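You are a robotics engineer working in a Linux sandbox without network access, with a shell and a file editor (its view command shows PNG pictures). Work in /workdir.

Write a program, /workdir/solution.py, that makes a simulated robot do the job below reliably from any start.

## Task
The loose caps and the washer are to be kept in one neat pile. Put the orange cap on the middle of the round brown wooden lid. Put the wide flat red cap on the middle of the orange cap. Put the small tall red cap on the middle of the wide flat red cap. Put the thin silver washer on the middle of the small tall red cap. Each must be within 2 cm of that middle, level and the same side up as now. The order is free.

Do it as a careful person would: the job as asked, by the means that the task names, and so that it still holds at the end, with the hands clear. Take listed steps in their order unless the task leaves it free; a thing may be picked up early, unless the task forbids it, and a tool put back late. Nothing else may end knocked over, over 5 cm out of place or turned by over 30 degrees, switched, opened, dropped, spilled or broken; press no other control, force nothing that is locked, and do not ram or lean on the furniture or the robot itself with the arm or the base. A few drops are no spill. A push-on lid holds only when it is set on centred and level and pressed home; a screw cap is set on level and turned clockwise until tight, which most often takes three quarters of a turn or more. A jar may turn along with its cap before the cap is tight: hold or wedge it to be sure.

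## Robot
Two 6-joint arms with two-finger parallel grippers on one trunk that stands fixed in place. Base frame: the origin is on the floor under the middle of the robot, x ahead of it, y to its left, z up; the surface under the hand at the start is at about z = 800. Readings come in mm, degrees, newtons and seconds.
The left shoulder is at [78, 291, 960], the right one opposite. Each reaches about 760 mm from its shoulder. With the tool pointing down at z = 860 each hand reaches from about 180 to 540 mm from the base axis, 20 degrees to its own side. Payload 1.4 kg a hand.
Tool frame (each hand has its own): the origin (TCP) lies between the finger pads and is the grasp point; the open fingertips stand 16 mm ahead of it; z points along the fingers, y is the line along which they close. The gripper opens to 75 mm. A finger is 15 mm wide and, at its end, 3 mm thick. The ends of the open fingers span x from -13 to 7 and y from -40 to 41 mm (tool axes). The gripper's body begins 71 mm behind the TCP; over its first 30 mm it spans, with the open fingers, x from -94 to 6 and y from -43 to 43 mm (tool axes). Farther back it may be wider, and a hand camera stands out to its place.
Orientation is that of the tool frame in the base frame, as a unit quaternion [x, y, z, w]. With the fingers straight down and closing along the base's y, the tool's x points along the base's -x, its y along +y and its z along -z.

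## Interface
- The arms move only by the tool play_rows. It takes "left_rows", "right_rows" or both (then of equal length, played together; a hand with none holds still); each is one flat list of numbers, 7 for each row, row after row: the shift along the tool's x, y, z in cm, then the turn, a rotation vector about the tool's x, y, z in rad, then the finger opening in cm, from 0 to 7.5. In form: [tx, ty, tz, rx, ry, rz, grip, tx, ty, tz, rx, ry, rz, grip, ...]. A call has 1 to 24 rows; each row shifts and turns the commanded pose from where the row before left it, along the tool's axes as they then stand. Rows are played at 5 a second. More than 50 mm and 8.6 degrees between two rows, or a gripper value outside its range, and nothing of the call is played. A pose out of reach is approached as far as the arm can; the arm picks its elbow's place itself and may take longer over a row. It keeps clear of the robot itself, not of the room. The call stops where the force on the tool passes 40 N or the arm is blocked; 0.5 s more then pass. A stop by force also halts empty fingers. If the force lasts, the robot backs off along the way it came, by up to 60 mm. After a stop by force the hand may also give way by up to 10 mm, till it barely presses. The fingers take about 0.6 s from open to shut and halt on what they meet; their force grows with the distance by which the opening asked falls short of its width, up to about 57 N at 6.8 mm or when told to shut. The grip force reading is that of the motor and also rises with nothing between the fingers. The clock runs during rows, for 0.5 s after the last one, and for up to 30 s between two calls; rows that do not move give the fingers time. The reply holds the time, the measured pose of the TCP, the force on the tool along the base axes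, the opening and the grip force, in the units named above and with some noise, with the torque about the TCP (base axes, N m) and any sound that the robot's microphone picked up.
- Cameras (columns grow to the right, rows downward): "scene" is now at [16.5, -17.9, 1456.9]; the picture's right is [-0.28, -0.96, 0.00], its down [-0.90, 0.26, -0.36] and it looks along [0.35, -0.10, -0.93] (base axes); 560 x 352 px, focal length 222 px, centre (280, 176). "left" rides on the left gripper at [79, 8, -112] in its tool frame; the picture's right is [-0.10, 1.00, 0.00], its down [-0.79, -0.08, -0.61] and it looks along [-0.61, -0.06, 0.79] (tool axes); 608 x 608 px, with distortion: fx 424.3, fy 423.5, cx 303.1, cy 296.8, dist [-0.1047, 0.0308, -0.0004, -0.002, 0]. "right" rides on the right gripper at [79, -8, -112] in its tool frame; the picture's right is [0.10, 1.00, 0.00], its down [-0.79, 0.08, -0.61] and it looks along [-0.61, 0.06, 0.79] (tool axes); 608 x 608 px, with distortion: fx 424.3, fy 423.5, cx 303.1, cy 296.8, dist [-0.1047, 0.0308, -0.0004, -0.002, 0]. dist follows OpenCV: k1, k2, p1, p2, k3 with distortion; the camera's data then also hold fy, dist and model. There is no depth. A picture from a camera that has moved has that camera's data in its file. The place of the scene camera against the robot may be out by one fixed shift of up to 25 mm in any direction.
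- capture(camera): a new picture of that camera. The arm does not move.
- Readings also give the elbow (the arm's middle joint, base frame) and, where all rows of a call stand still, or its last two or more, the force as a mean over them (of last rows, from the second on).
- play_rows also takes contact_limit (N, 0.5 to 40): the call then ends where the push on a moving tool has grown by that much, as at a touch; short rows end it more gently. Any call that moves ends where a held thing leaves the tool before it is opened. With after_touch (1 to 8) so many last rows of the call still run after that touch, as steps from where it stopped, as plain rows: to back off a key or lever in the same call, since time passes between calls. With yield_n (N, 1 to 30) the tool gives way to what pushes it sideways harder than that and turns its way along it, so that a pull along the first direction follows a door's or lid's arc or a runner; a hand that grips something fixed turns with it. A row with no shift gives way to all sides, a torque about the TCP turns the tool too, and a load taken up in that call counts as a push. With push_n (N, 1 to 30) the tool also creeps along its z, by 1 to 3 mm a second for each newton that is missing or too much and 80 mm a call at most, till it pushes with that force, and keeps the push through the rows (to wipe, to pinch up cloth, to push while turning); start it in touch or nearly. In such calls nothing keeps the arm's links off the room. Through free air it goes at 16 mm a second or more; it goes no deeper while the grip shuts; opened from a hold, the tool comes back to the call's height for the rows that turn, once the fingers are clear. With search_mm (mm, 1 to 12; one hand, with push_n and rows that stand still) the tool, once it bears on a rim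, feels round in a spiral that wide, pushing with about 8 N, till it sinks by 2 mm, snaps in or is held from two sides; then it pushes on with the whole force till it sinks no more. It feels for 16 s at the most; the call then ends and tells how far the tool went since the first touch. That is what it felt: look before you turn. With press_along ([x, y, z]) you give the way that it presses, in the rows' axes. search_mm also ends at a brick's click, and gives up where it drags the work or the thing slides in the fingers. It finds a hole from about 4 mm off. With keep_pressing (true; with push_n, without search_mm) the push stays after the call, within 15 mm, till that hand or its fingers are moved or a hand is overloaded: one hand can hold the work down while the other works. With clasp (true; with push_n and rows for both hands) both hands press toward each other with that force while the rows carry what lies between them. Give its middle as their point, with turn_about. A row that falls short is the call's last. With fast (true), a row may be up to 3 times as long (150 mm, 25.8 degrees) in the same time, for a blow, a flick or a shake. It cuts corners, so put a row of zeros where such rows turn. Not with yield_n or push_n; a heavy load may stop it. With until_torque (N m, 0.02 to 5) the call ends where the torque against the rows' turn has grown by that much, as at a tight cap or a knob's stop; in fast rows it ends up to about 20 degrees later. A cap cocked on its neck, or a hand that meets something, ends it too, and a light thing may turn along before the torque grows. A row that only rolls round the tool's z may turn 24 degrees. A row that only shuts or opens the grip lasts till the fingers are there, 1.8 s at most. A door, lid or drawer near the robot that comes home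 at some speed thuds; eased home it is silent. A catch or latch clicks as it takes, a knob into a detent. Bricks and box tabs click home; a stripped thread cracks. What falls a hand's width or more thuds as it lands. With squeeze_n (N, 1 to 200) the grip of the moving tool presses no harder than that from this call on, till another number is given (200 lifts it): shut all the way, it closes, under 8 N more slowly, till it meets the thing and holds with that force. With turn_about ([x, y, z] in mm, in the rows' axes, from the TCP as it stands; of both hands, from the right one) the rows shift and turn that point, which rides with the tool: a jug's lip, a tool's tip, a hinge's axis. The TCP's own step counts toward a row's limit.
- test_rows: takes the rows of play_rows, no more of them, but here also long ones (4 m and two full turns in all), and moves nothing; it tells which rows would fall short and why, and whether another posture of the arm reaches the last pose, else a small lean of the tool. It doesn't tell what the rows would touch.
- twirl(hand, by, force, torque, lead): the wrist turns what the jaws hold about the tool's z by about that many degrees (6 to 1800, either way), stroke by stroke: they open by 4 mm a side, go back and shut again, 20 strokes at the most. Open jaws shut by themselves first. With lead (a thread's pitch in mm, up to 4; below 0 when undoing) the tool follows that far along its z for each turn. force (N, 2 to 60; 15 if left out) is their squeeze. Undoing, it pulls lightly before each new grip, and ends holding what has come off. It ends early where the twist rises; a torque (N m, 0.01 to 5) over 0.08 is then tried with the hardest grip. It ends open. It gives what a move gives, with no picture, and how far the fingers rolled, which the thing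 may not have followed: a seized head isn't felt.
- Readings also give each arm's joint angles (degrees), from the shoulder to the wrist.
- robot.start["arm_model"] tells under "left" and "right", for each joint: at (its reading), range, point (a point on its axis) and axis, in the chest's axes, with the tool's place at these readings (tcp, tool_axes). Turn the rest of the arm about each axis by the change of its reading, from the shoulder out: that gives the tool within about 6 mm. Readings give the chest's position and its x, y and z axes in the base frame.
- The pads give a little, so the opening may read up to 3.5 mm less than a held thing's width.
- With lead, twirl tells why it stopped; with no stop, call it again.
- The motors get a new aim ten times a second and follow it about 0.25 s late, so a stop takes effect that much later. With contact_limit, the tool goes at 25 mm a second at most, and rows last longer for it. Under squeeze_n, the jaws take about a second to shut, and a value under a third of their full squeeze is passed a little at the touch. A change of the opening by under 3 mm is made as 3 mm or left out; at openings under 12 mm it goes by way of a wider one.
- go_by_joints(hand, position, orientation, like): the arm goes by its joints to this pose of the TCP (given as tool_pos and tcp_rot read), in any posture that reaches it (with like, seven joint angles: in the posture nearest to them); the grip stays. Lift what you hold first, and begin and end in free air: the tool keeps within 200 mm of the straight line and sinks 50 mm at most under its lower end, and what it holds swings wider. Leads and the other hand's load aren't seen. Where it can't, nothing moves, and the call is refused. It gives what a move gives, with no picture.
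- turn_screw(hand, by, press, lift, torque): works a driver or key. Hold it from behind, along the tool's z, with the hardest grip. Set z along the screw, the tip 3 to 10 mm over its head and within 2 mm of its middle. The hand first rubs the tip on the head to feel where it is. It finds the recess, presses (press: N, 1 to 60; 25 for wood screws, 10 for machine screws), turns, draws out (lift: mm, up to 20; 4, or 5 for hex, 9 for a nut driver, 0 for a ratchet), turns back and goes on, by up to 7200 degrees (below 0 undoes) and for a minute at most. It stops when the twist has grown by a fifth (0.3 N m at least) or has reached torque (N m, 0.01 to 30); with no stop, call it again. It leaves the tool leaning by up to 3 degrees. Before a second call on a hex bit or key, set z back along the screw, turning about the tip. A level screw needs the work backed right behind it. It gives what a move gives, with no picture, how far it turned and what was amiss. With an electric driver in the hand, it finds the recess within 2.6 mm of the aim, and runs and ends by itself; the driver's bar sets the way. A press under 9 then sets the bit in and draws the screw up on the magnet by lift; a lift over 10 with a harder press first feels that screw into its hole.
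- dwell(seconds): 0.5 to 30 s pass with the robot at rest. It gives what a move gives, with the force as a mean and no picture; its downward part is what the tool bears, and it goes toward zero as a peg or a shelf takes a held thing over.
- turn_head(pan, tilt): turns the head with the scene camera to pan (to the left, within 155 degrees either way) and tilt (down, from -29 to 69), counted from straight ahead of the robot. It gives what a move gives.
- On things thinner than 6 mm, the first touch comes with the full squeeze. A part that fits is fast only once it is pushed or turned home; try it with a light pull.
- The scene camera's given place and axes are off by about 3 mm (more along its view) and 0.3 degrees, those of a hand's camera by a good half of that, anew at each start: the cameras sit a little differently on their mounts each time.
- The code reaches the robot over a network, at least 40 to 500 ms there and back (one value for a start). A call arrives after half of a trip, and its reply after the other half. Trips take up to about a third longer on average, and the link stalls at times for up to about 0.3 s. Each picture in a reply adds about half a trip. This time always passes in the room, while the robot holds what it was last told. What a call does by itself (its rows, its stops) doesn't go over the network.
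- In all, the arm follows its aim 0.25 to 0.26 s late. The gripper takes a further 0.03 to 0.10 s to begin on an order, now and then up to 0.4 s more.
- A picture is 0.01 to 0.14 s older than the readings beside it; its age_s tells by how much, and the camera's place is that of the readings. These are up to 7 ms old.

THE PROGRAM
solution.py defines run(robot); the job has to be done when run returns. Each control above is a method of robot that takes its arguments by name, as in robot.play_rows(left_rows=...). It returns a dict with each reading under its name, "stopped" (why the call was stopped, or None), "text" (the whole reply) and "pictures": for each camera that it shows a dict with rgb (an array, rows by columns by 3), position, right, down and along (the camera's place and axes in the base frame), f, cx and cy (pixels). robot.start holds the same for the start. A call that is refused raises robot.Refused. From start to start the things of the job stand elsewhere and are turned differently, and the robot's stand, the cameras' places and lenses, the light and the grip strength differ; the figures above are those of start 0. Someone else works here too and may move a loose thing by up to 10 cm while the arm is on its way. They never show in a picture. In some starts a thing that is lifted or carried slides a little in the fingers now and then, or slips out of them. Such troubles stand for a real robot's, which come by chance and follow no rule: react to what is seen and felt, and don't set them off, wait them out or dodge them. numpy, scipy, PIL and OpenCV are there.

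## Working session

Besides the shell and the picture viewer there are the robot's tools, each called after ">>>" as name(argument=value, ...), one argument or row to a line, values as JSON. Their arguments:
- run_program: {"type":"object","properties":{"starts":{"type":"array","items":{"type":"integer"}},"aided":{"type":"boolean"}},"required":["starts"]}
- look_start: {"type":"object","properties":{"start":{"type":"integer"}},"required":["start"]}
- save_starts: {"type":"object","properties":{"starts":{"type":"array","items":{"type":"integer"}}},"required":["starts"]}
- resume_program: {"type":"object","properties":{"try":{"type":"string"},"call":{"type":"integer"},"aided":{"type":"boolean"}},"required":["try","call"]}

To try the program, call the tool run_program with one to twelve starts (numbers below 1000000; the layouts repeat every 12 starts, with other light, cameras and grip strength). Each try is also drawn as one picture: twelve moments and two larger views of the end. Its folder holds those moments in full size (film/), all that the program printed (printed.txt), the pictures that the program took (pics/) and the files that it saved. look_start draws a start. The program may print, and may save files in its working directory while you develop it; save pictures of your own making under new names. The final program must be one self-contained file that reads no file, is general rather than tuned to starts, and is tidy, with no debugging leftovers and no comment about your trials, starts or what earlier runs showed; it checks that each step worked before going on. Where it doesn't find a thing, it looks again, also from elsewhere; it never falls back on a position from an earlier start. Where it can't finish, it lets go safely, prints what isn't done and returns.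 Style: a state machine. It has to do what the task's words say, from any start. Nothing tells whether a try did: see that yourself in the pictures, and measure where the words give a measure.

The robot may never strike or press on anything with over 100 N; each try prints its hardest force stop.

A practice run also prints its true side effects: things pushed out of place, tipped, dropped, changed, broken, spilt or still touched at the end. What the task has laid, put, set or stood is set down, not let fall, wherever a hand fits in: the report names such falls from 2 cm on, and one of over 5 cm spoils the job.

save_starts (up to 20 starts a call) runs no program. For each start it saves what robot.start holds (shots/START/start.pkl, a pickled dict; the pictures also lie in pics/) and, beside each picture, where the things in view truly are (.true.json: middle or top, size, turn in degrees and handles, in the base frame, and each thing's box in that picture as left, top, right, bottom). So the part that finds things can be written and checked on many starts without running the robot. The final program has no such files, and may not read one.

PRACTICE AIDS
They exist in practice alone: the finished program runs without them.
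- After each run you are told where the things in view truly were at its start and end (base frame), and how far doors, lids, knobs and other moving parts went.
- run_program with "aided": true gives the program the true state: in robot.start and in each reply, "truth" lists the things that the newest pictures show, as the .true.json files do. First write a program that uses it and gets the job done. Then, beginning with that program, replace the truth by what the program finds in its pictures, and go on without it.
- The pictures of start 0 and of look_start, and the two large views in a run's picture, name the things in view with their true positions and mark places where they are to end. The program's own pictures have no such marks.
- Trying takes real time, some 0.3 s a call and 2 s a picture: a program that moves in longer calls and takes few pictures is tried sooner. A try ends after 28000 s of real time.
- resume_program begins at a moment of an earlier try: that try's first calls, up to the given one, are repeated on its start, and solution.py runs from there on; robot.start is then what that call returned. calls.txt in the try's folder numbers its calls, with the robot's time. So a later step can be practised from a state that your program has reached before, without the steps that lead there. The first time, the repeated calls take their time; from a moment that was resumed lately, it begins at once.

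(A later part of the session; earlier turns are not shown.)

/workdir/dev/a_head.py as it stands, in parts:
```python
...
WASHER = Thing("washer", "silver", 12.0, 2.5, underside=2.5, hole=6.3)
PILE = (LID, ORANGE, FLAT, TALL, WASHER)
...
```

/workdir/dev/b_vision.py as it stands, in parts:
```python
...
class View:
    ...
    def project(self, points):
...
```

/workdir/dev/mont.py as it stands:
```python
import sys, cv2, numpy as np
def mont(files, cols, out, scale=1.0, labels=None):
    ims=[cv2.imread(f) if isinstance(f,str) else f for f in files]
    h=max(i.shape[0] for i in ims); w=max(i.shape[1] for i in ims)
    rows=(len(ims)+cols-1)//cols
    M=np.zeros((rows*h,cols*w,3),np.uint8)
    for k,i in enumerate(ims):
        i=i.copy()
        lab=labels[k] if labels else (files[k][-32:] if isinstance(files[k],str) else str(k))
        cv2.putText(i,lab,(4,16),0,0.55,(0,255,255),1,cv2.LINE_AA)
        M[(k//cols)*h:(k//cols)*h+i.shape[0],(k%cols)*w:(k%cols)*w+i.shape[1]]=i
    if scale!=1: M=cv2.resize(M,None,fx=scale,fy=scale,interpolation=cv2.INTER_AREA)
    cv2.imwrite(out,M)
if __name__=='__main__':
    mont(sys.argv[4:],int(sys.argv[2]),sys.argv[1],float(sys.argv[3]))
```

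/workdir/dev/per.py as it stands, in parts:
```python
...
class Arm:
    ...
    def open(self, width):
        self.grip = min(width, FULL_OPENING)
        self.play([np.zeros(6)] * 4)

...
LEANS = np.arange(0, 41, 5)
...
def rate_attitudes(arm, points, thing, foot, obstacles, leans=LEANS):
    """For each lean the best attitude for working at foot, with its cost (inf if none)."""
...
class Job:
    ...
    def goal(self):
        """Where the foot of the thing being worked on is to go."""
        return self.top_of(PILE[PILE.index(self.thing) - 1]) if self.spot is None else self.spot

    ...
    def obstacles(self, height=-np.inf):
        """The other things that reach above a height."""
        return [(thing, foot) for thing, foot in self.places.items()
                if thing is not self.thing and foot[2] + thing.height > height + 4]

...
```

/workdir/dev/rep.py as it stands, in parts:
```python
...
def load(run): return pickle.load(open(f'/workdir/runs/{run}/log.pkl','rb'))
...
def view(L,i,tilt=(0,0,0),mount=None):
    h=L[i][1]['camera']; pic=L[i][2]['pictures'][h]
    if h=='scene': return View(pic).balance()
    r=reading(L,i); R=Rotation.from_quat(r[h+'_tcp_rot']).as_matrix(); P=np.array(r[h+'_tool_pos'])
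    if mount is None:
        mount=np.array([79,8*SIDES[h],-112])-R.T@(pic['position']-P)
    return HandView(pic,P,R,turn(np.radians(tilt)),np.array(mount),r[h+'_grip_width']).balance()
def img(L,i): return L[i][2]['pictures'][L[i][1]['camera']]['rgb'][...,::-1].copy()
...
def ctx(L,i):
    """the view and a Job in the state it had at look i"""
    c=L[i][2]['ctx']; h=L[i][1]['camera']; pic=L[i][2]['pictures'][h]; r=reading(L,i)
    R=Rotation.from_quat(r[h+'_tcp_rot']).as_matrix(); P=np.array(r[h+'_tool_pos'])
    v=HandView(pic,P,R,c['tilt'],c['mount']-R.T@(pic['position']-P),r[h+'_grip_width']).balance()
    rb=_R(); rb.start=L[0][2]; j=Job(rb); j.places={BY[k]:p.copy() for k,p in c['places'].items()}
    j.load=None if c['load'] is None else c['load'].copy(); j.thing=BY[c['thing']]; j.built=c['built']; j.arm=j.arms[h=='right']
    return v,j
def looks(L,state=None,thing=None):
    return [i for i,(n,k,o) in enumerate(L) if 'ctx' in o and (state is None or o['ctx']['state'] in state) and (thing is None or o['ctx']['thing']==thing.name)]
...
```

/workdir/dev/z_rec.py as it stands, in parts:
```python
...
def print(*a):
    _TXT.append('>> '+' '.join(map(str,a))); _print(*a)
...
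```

View /tmp/a.png

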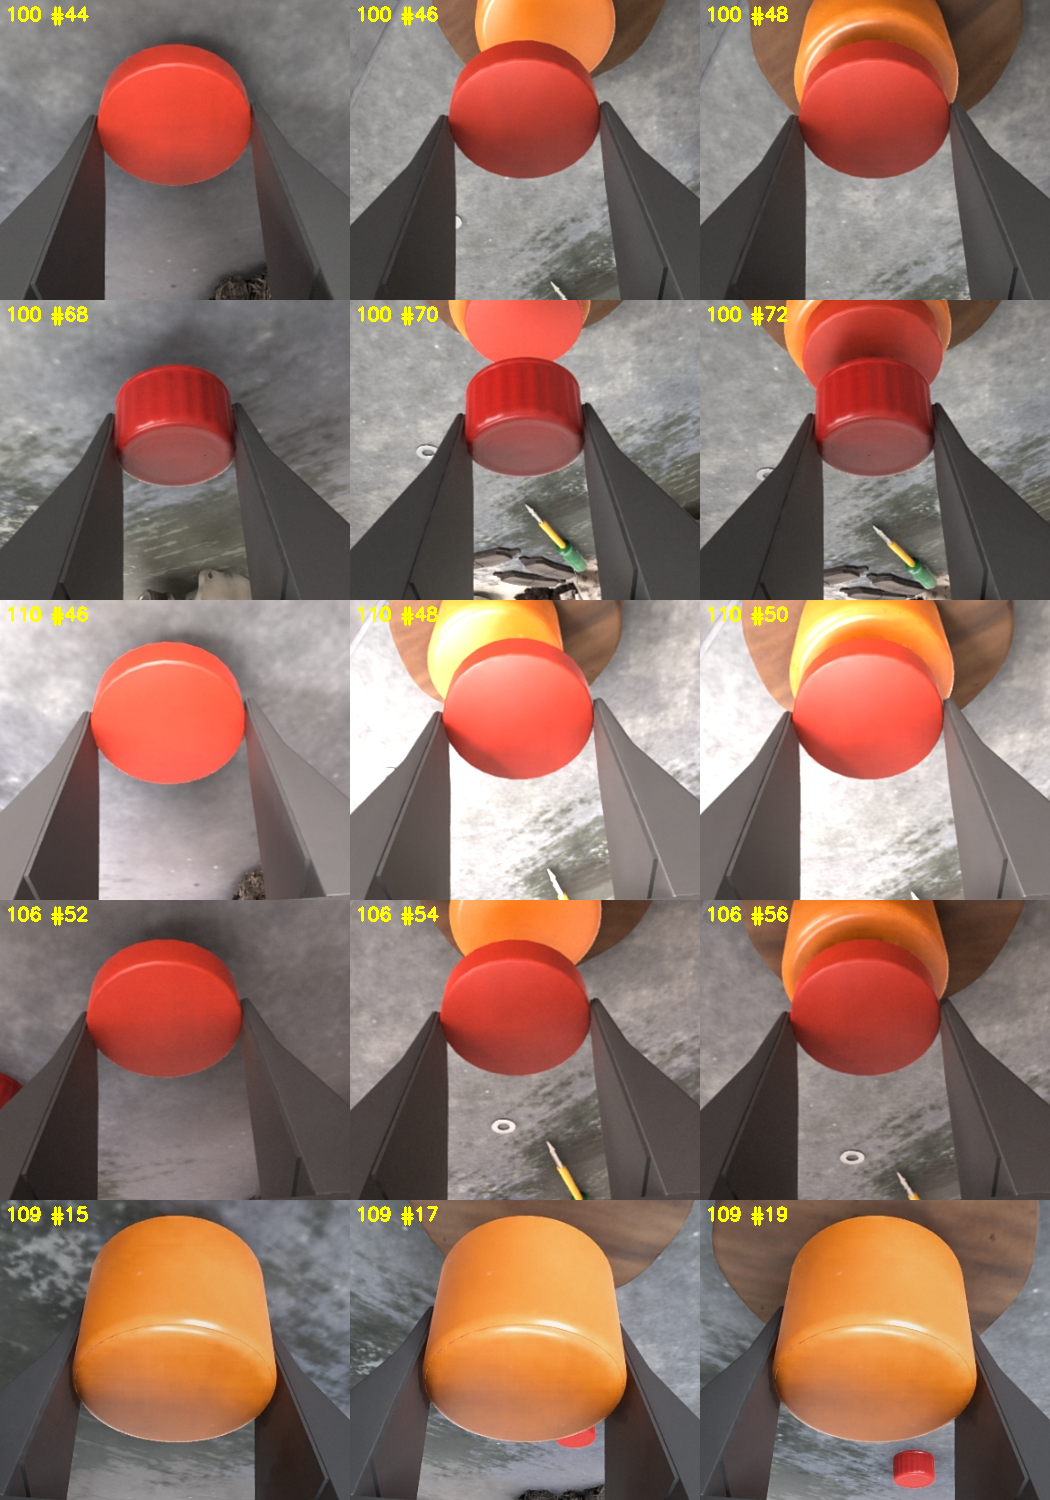

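```bash
cd /workdir; cat > dev/t10.py <<'E'
from rep import *
ims=[]
for run in ('009_start100','009_start103','009_start108'):
    L=load(run)
    for i in looks(L,thing=WASHER,state=('grasp',)):
        if L[i][2]['ctx']['load'] is not None: continue
        v,j=ctx(L,i); p=v.project(j.places[WASHER]).round().astype(int)
        im=cv2.resize(img(L,i)[p[1]-50:p[1]+50,p[0]-50:p[0]+50],None,fx=3,fy=3,interpolation=cv2.INTER_CUBIC)
        cv2.putText(im,f'{run[-3:]} #{i}',(5,20),0,0.6,(0,255,255),2); ims.append(im); print(run,i,j.places[WASHER])
mont(ims,4,'/tmp/a.png',labels=['']*len(ims))
E
cd dev; python3 t10.py; cd ..;  grep -B12 -A12 "APPROACH -> APPROACH" runs/009_start104/trace.txt | cut -c1-150; grep -A3 "stopped in" runs/009_start1{03,08,10}/trace.txt | cut -c1-150
```

```text
009_start100 87 [ 336.9 -177.3  800.5]
009_start100 96 [ 392.9 -103.9  801.2]
009_start100 116 [381.  -79.4 801.4]
009_start100 136 [392.  -94.4 802. ]
009_start103 85 [ 417.  -141.5  795.5]
009_start103 87 [ 416.3 -141.   795.3]
009_start103 106 [ 399.9 -130.6  795. ]
009_start108 90 [ 344.6 -242.4  797.4]
009_start108 109 [324.4 -97.1 803.8]
== CHOOSE -> APPROACH [washer]
    plan right lean 0 yaw 2.6
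  #78 t113.7 l n23 [248.4, 429.5, 1000.2] w 74.9 gf 0.1 Fz -2.9 
      err [-1.6 -0.5  0.2] [-0.2  0.3 -0.1] 
  #79 t116.3 r n10 [283.0, -335.4, 922.9] w 41.9 gf 0.0 Fz -0.5 
      err [-1.  -0.4 -0.6] [-0.3  0.   0. ] 
  #80 capture {'camera': 'right'}
    fit washer [ 289.2 -287.4  795.1] d [ 3.2  2.6 -4.9] 1.00 1.00
  #81 t118.2 r n4 [291.5, -286.6, 860.6] w 38.9 gf 0.0 Fz 1.7 
      err [2.3 0.8 2. ] [ 0.1 -0.4 -0.3] 
  #82 capture {'camera': 'right'}
    tilt True [-0.3 -1.   1.1] mount [1.1 1.3 2.1]
== APPROACH -> APPROACH [washer]
    plan right lean 10 yaw 3.2
  #83 t121.5 r n5 [273.3, -333.9, 916.7] w 38.9 gf 0.1 Fz -0.7 
      err [-1.1 -0.6 -0.5] [-0.2  0.3 -0.1] 
  #84 capture {'camera': 'right'}
    fit washer [ 261.5 -342.6  796.8] d [ 2.3  0.8 -3.2] 1.00 1.00
== APPROACH -> APPROACH [washer]
    plan right lean 10 yaw -11.9
  #85 t124.7 r n5 [236.9, -384.0, 918.7] w 38.9 gf 0.1 Fz 0.6 
      err [ 1.6 -0.9 -0.2] [ 0.2 -0.3  0. ] 
  #86 capture {'camera': 'right'}
    fit washer [ 263.6 -343.2  796.2] d [ 4.1  1.4 -3.8] 1.00 1.00
  #87 t126.5 r n4 [256.0, -339.3, 858.9] w 38.9 gf 0.0 Fz 1.5 
      err [-0.9  2.5 -0.4] [0.1 0.2 0.2] 
  #88 capture {'camera': 'right'}
    tilt True [-0.5 -0.7  0.9] mount [1.3 1.3 2.2]
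    fit washer [ 261.6 -343.   797.2] d [0.  2.2 1. ] 1.00 1.00
    plan right lean 10 yaw -12.0
== APPROACH -> GRASP [washer]
runs/009_start103/trace.txt:  #95 t146.4 r n17 [404.3, -136.0, 871.5] w 0.0 gf 13.6 Fz -0.4 ['stopped in row 5 (right hand): the held thing left the t
runs/009_start103/trace.txt->> washer: the right arm was stopped
runs/009_start103/trace.txt-  #96 t148.2 r n4 [404.5, -136.2, 871.5] w 39.9 gf 0.0 Fz -0.3 
runs/009_start103/trace.txt-  #97 t149.9 r n5 [403.4, -136.7, 909.4] w 39.9 gf 0.1 Fz -2.8 
--
runs/009_start108/trace.txt:  #98 t139.0 r n24 [320.0, -50.2, 935.9] w 0.0 gf 8.3 Fz -0.8 ['heard: thud', 'stopped in row 15 (right hand): the held th
runs/009_start108/trace.txt->> washer: the right arm was stopped
runs/009_start108/trace.txt-  #99 t140.6 r n4 [320.2, -50.5, 935.9] w 40.0 gf 0.0 Fz 0.7 
runs/009_start108/trace.txt-  #100 t142.2 r n5 [320.2, -51.1, 974.0] w 40.0 gf 0.0 Fz -3.0 
--
runs/009_start110/trace.txt:  #96 t154.5 r n16 [324.5, -11.6, 962.2] w 0.0 gf 44.4 Fz 0.0 ['heard: thud, thud', 'stopped in row 12 (right hand): the h
runs/009_start110/trace.txt->> washer: the right arm was stopped
runs/009_start110/trace.txt-  #97 t156.4 r n4 [324.6, -11.7, 962.2] w 40.0 gf 0.2 Fz -0.7 
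runs/009_start110/trace.txt-  #98 t158.1 r n5 [323.9, -11.7, 1001.5] w 40.0 gf 0.0 Fz -4.6 
```

View /tmp/a.png

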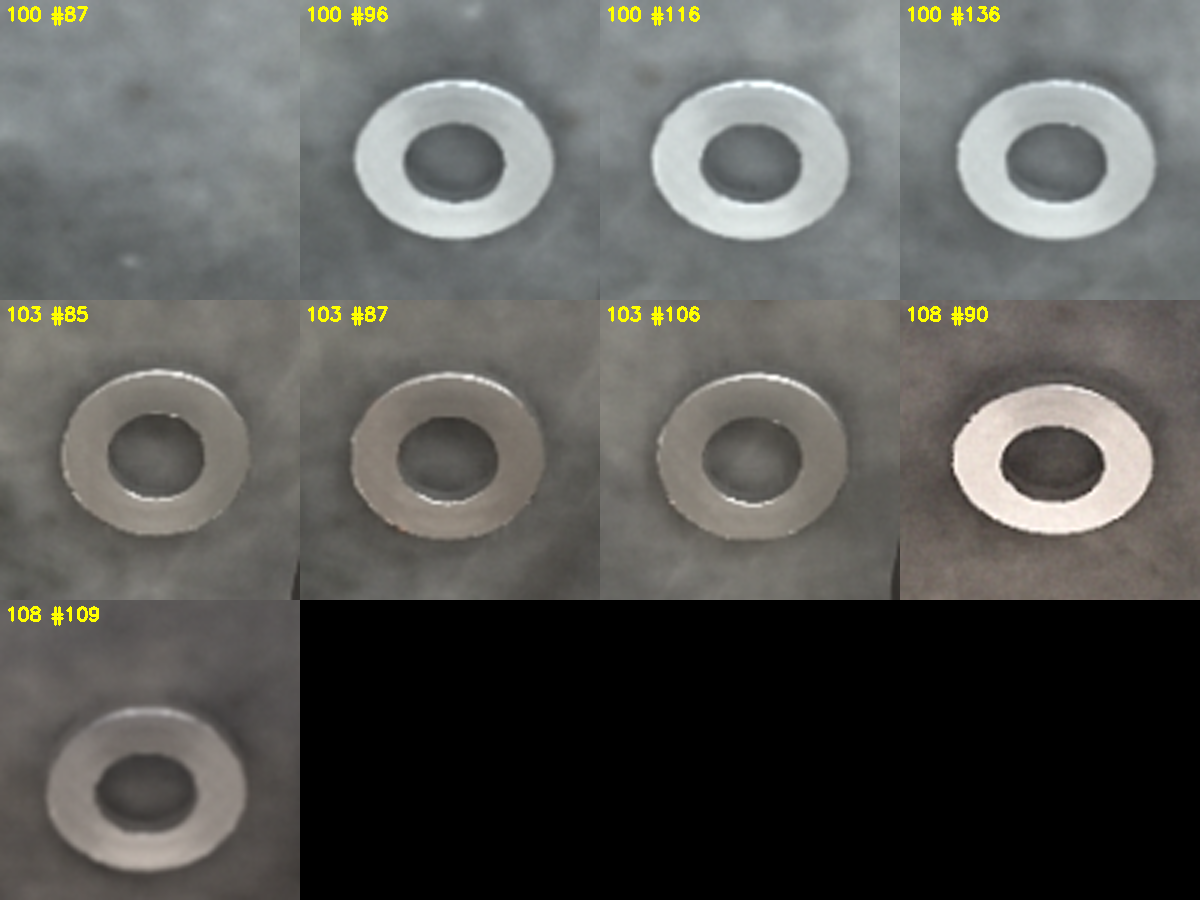

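```bash
cd /workdir/dev; cat t7.py; cat > t11.py <<'E'
from rep import *
import json,glob
for s in range(12):
    st=pickle.load(open(f'/workdir/shots/{s}/start.pkl','rb'))
    T={}
    for f in glob.glob(f'/workdir/shots/{s}/pics/*.true.json'):
        d=json.load(open(f)); d=d if isinstance(d,list) else d.get('things',d)
        for t in d:
            if t['name'] in('lid','wooden lid','tin cap','washer') and int(t['size'][0]) in SZ:
                T[SZ[int(t['size'][0])]]=np.r_[t['centre'][:2],800.]
    rb=type('R',(),{})(); rb.start=st; j=Job(rb); j.places=T; j.thing=WASHER
    if len(T)<5: print(s,'missing',[t.name for t in PILE if t not in T]); continue
    out=[]
    for arm in j.arms:
        pick,_=rate_attitudes(arm,pick_points,WASHER,T[WASHER],j.obstacles(800))
        place,_=rate_attitudes(arm,place_points,WASHER,j.goal(),j.obstacles(822))
        c=pick+place+LEANS*2.; out.append(f'{arm.side} lean {LEANS[c.argmin()]} cost {c.min():.0f} minlean {LEANS[np.isfinite(c)][:1]}')
    print(s,*[T[t][:2] for t in PILE],out)
E
python3 t11.py
```

```text
import sys,time,pickle,json; sys.path.insert(0,'dev')
from per import *
np.set_printoptions(suppress=True,linewidth=220)
TH={130:LID,66:ORANGE,53:FLAT,40:TALL,24:WASHER}
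class R: pass
for st in range(12):
    r=R(); r.start=pickle.load(open(f'shots/{st}/start.pkl','rb'))
    tr=json.load(open(f'shots/{st}/pics/000_scene.true.json'))['things']
    T={TH[int(o['size'][0])]:np.r_[o['centre'][:2],800.] for o in tr if o['name'] in('lid','wooden lid','tin cap','washer')}
    if len(T)<5:
        for c in('left','right'):
            T.update({TH[int(o['size'][0])]:np.r_[o['centre'][:2],800.] for o in json.load(open(f'shots/{st}/pics/000_{c}.true.json'))['things'] if o['name'] in('lid','wooden lid','tin cap','washer')})
    j=Job(r); j.places=dict(T); s=f'{st} lid {T.get(LID)}'
    t0=time.time()
    for i,t in enumerate(PILE[1:],1):
        if t not in T or LID not in T: s+=' | ?'; j.built+=0; continue
        j.thing=t; j.built=i
        p=j.plan(j.arms)
        s+=f' | {T[t][:2]} '+('NONE' if p is None else f'{p[0].side[0]} lean {p[1]} yaw {np.degrees(np.arctan2(*heading(p[2])[1::-1])):.0f}')
        j.places[t]=j.goal()
    print(s,round(time.time()-t0,1))
0 [315.  65.] [500. -50.] [440. 200.] [480.  90.] [ 342. -246.] ['left lean 35 cost 80 minlean [35]', 'right lean 30 cost 77 minlean [25]']
1 [ 302. -151.] [ 500. -100.] [440. 150.] [480.  40.] [416. -89.] ['left lean 15 cost 48 minlean [15]', 'right lean 20 cost 56 minlean [20]']
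2 [321.  28.] [550. -50.] [490. 200.] [530.  90.] [ 343. -148.] ['left lean 20 cost 42 minlean [15]', 'right lean 40 cost 90 minlean [35]']
3 [283.  82.] [ 500. -100.] [440. 150.] [480.  40.] [ 408. -226.] ['left lean 40 cost 88 minlean [35]', 'right lean 20 cost 51 minlean [20]']
4 [275.  54.] [ 500. -100.] [440. 150.] [480.  40.] [ 338. -183.] ['left lean 25 cost 52 minlean [20]', 'right lean 25 cost 60 minlean [20]']
5 [295.  62.] [ 500. -150.] [440. 100.] [480. -10.] [ 399. -189.] ['left lean 30 cost 73 minlean [30]', 'right lean 15 cost 39 minlean [15]']
6 [307. -19.] [ 500. -150.] [440. 100.] [480. -10.] [ 274. -252.] ['left lean 30 cost 69 minlean [30]', 'right lean 15 cost 60 minlean [15]']
7 [262. -96.] [ 500. -150.] [440. 100.] [480. -10.] [ 417. -152.] ['left lean 25 cost 74 minlean [25]', 'right lean 15 cost 43 minlean [15]']
8 [338. -40.] [ 500. -150.] [440. 100.] [480. -10.] [ 288. -288.] ['left lean 40 cost 86 minlean [35]', 'right lean 15 cost 59 minlean [15]']
9 [345. -74.] [ 500. -150.] [440. 100.] [480. -10.] [ 258. -219.] ['left lean 25 cost 51 minlean [20]', 'right lean 15 cost 62 minlean [15]']
10 [326.  50.] [550. -50.] [490. 200.] [530.  90.] [ 482. -170.] ['left lean 40 cost 91 minlean [35]', 'right lean 35 cost 81 minlean [35]']
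11 [387.  -4.] [ 550. -100.] [490. 150.] [530.  40.] [ 373. -253.] ['left lean 40 cost 89 minlean [40]', 'right lean 30 cost 75 minlean [25]']
```

```bash
cd /workdir/dev; cat > t12.py <<'E'
from rep import *
ims=[]
for s in range(100,112):
    L=load(f'009_start{s}')
    i=[i for i,(n,k,o) in enumerate(L) if n=='capture' and k['camera']=='scene'][0]
    v=view(L,i); im=img(L,i)
    g=np.log(v.rgb.mean(axis=2))
    local=g-cv2.medianBlur(((g+3)*50).clip(0,255).astype(np.uint8),31)/50+3
    odd=(v.saturation>0.25)|(np.abs(local)>0.45)
    m=im.copy(); m[odd]=(255,0,255)
    c=v.project(np.array([[290,-330,800],[560,-330,800],[560,330,800],[290,330,800.]])).astype(np.int32)
    cv2.polylines(m,[c],True,(0,255,0))
    ims+= [im[90:300,100:460],m[90:300,100:460]]
    if s==100: print([o['stopped'] for n,k,o in L if o.get('stopped')])
mont(ims,4,'/tmp/a.png',1.1,labels=['']*24)
E
python3 t12.py
```

```text
['stopped in row 7 (right hand): the held thing left the tool; the commanded pose is now the measured one', 'stopped in row 4 (right hand): the held thing left the tool; the commanded pose is now the measured one']
```

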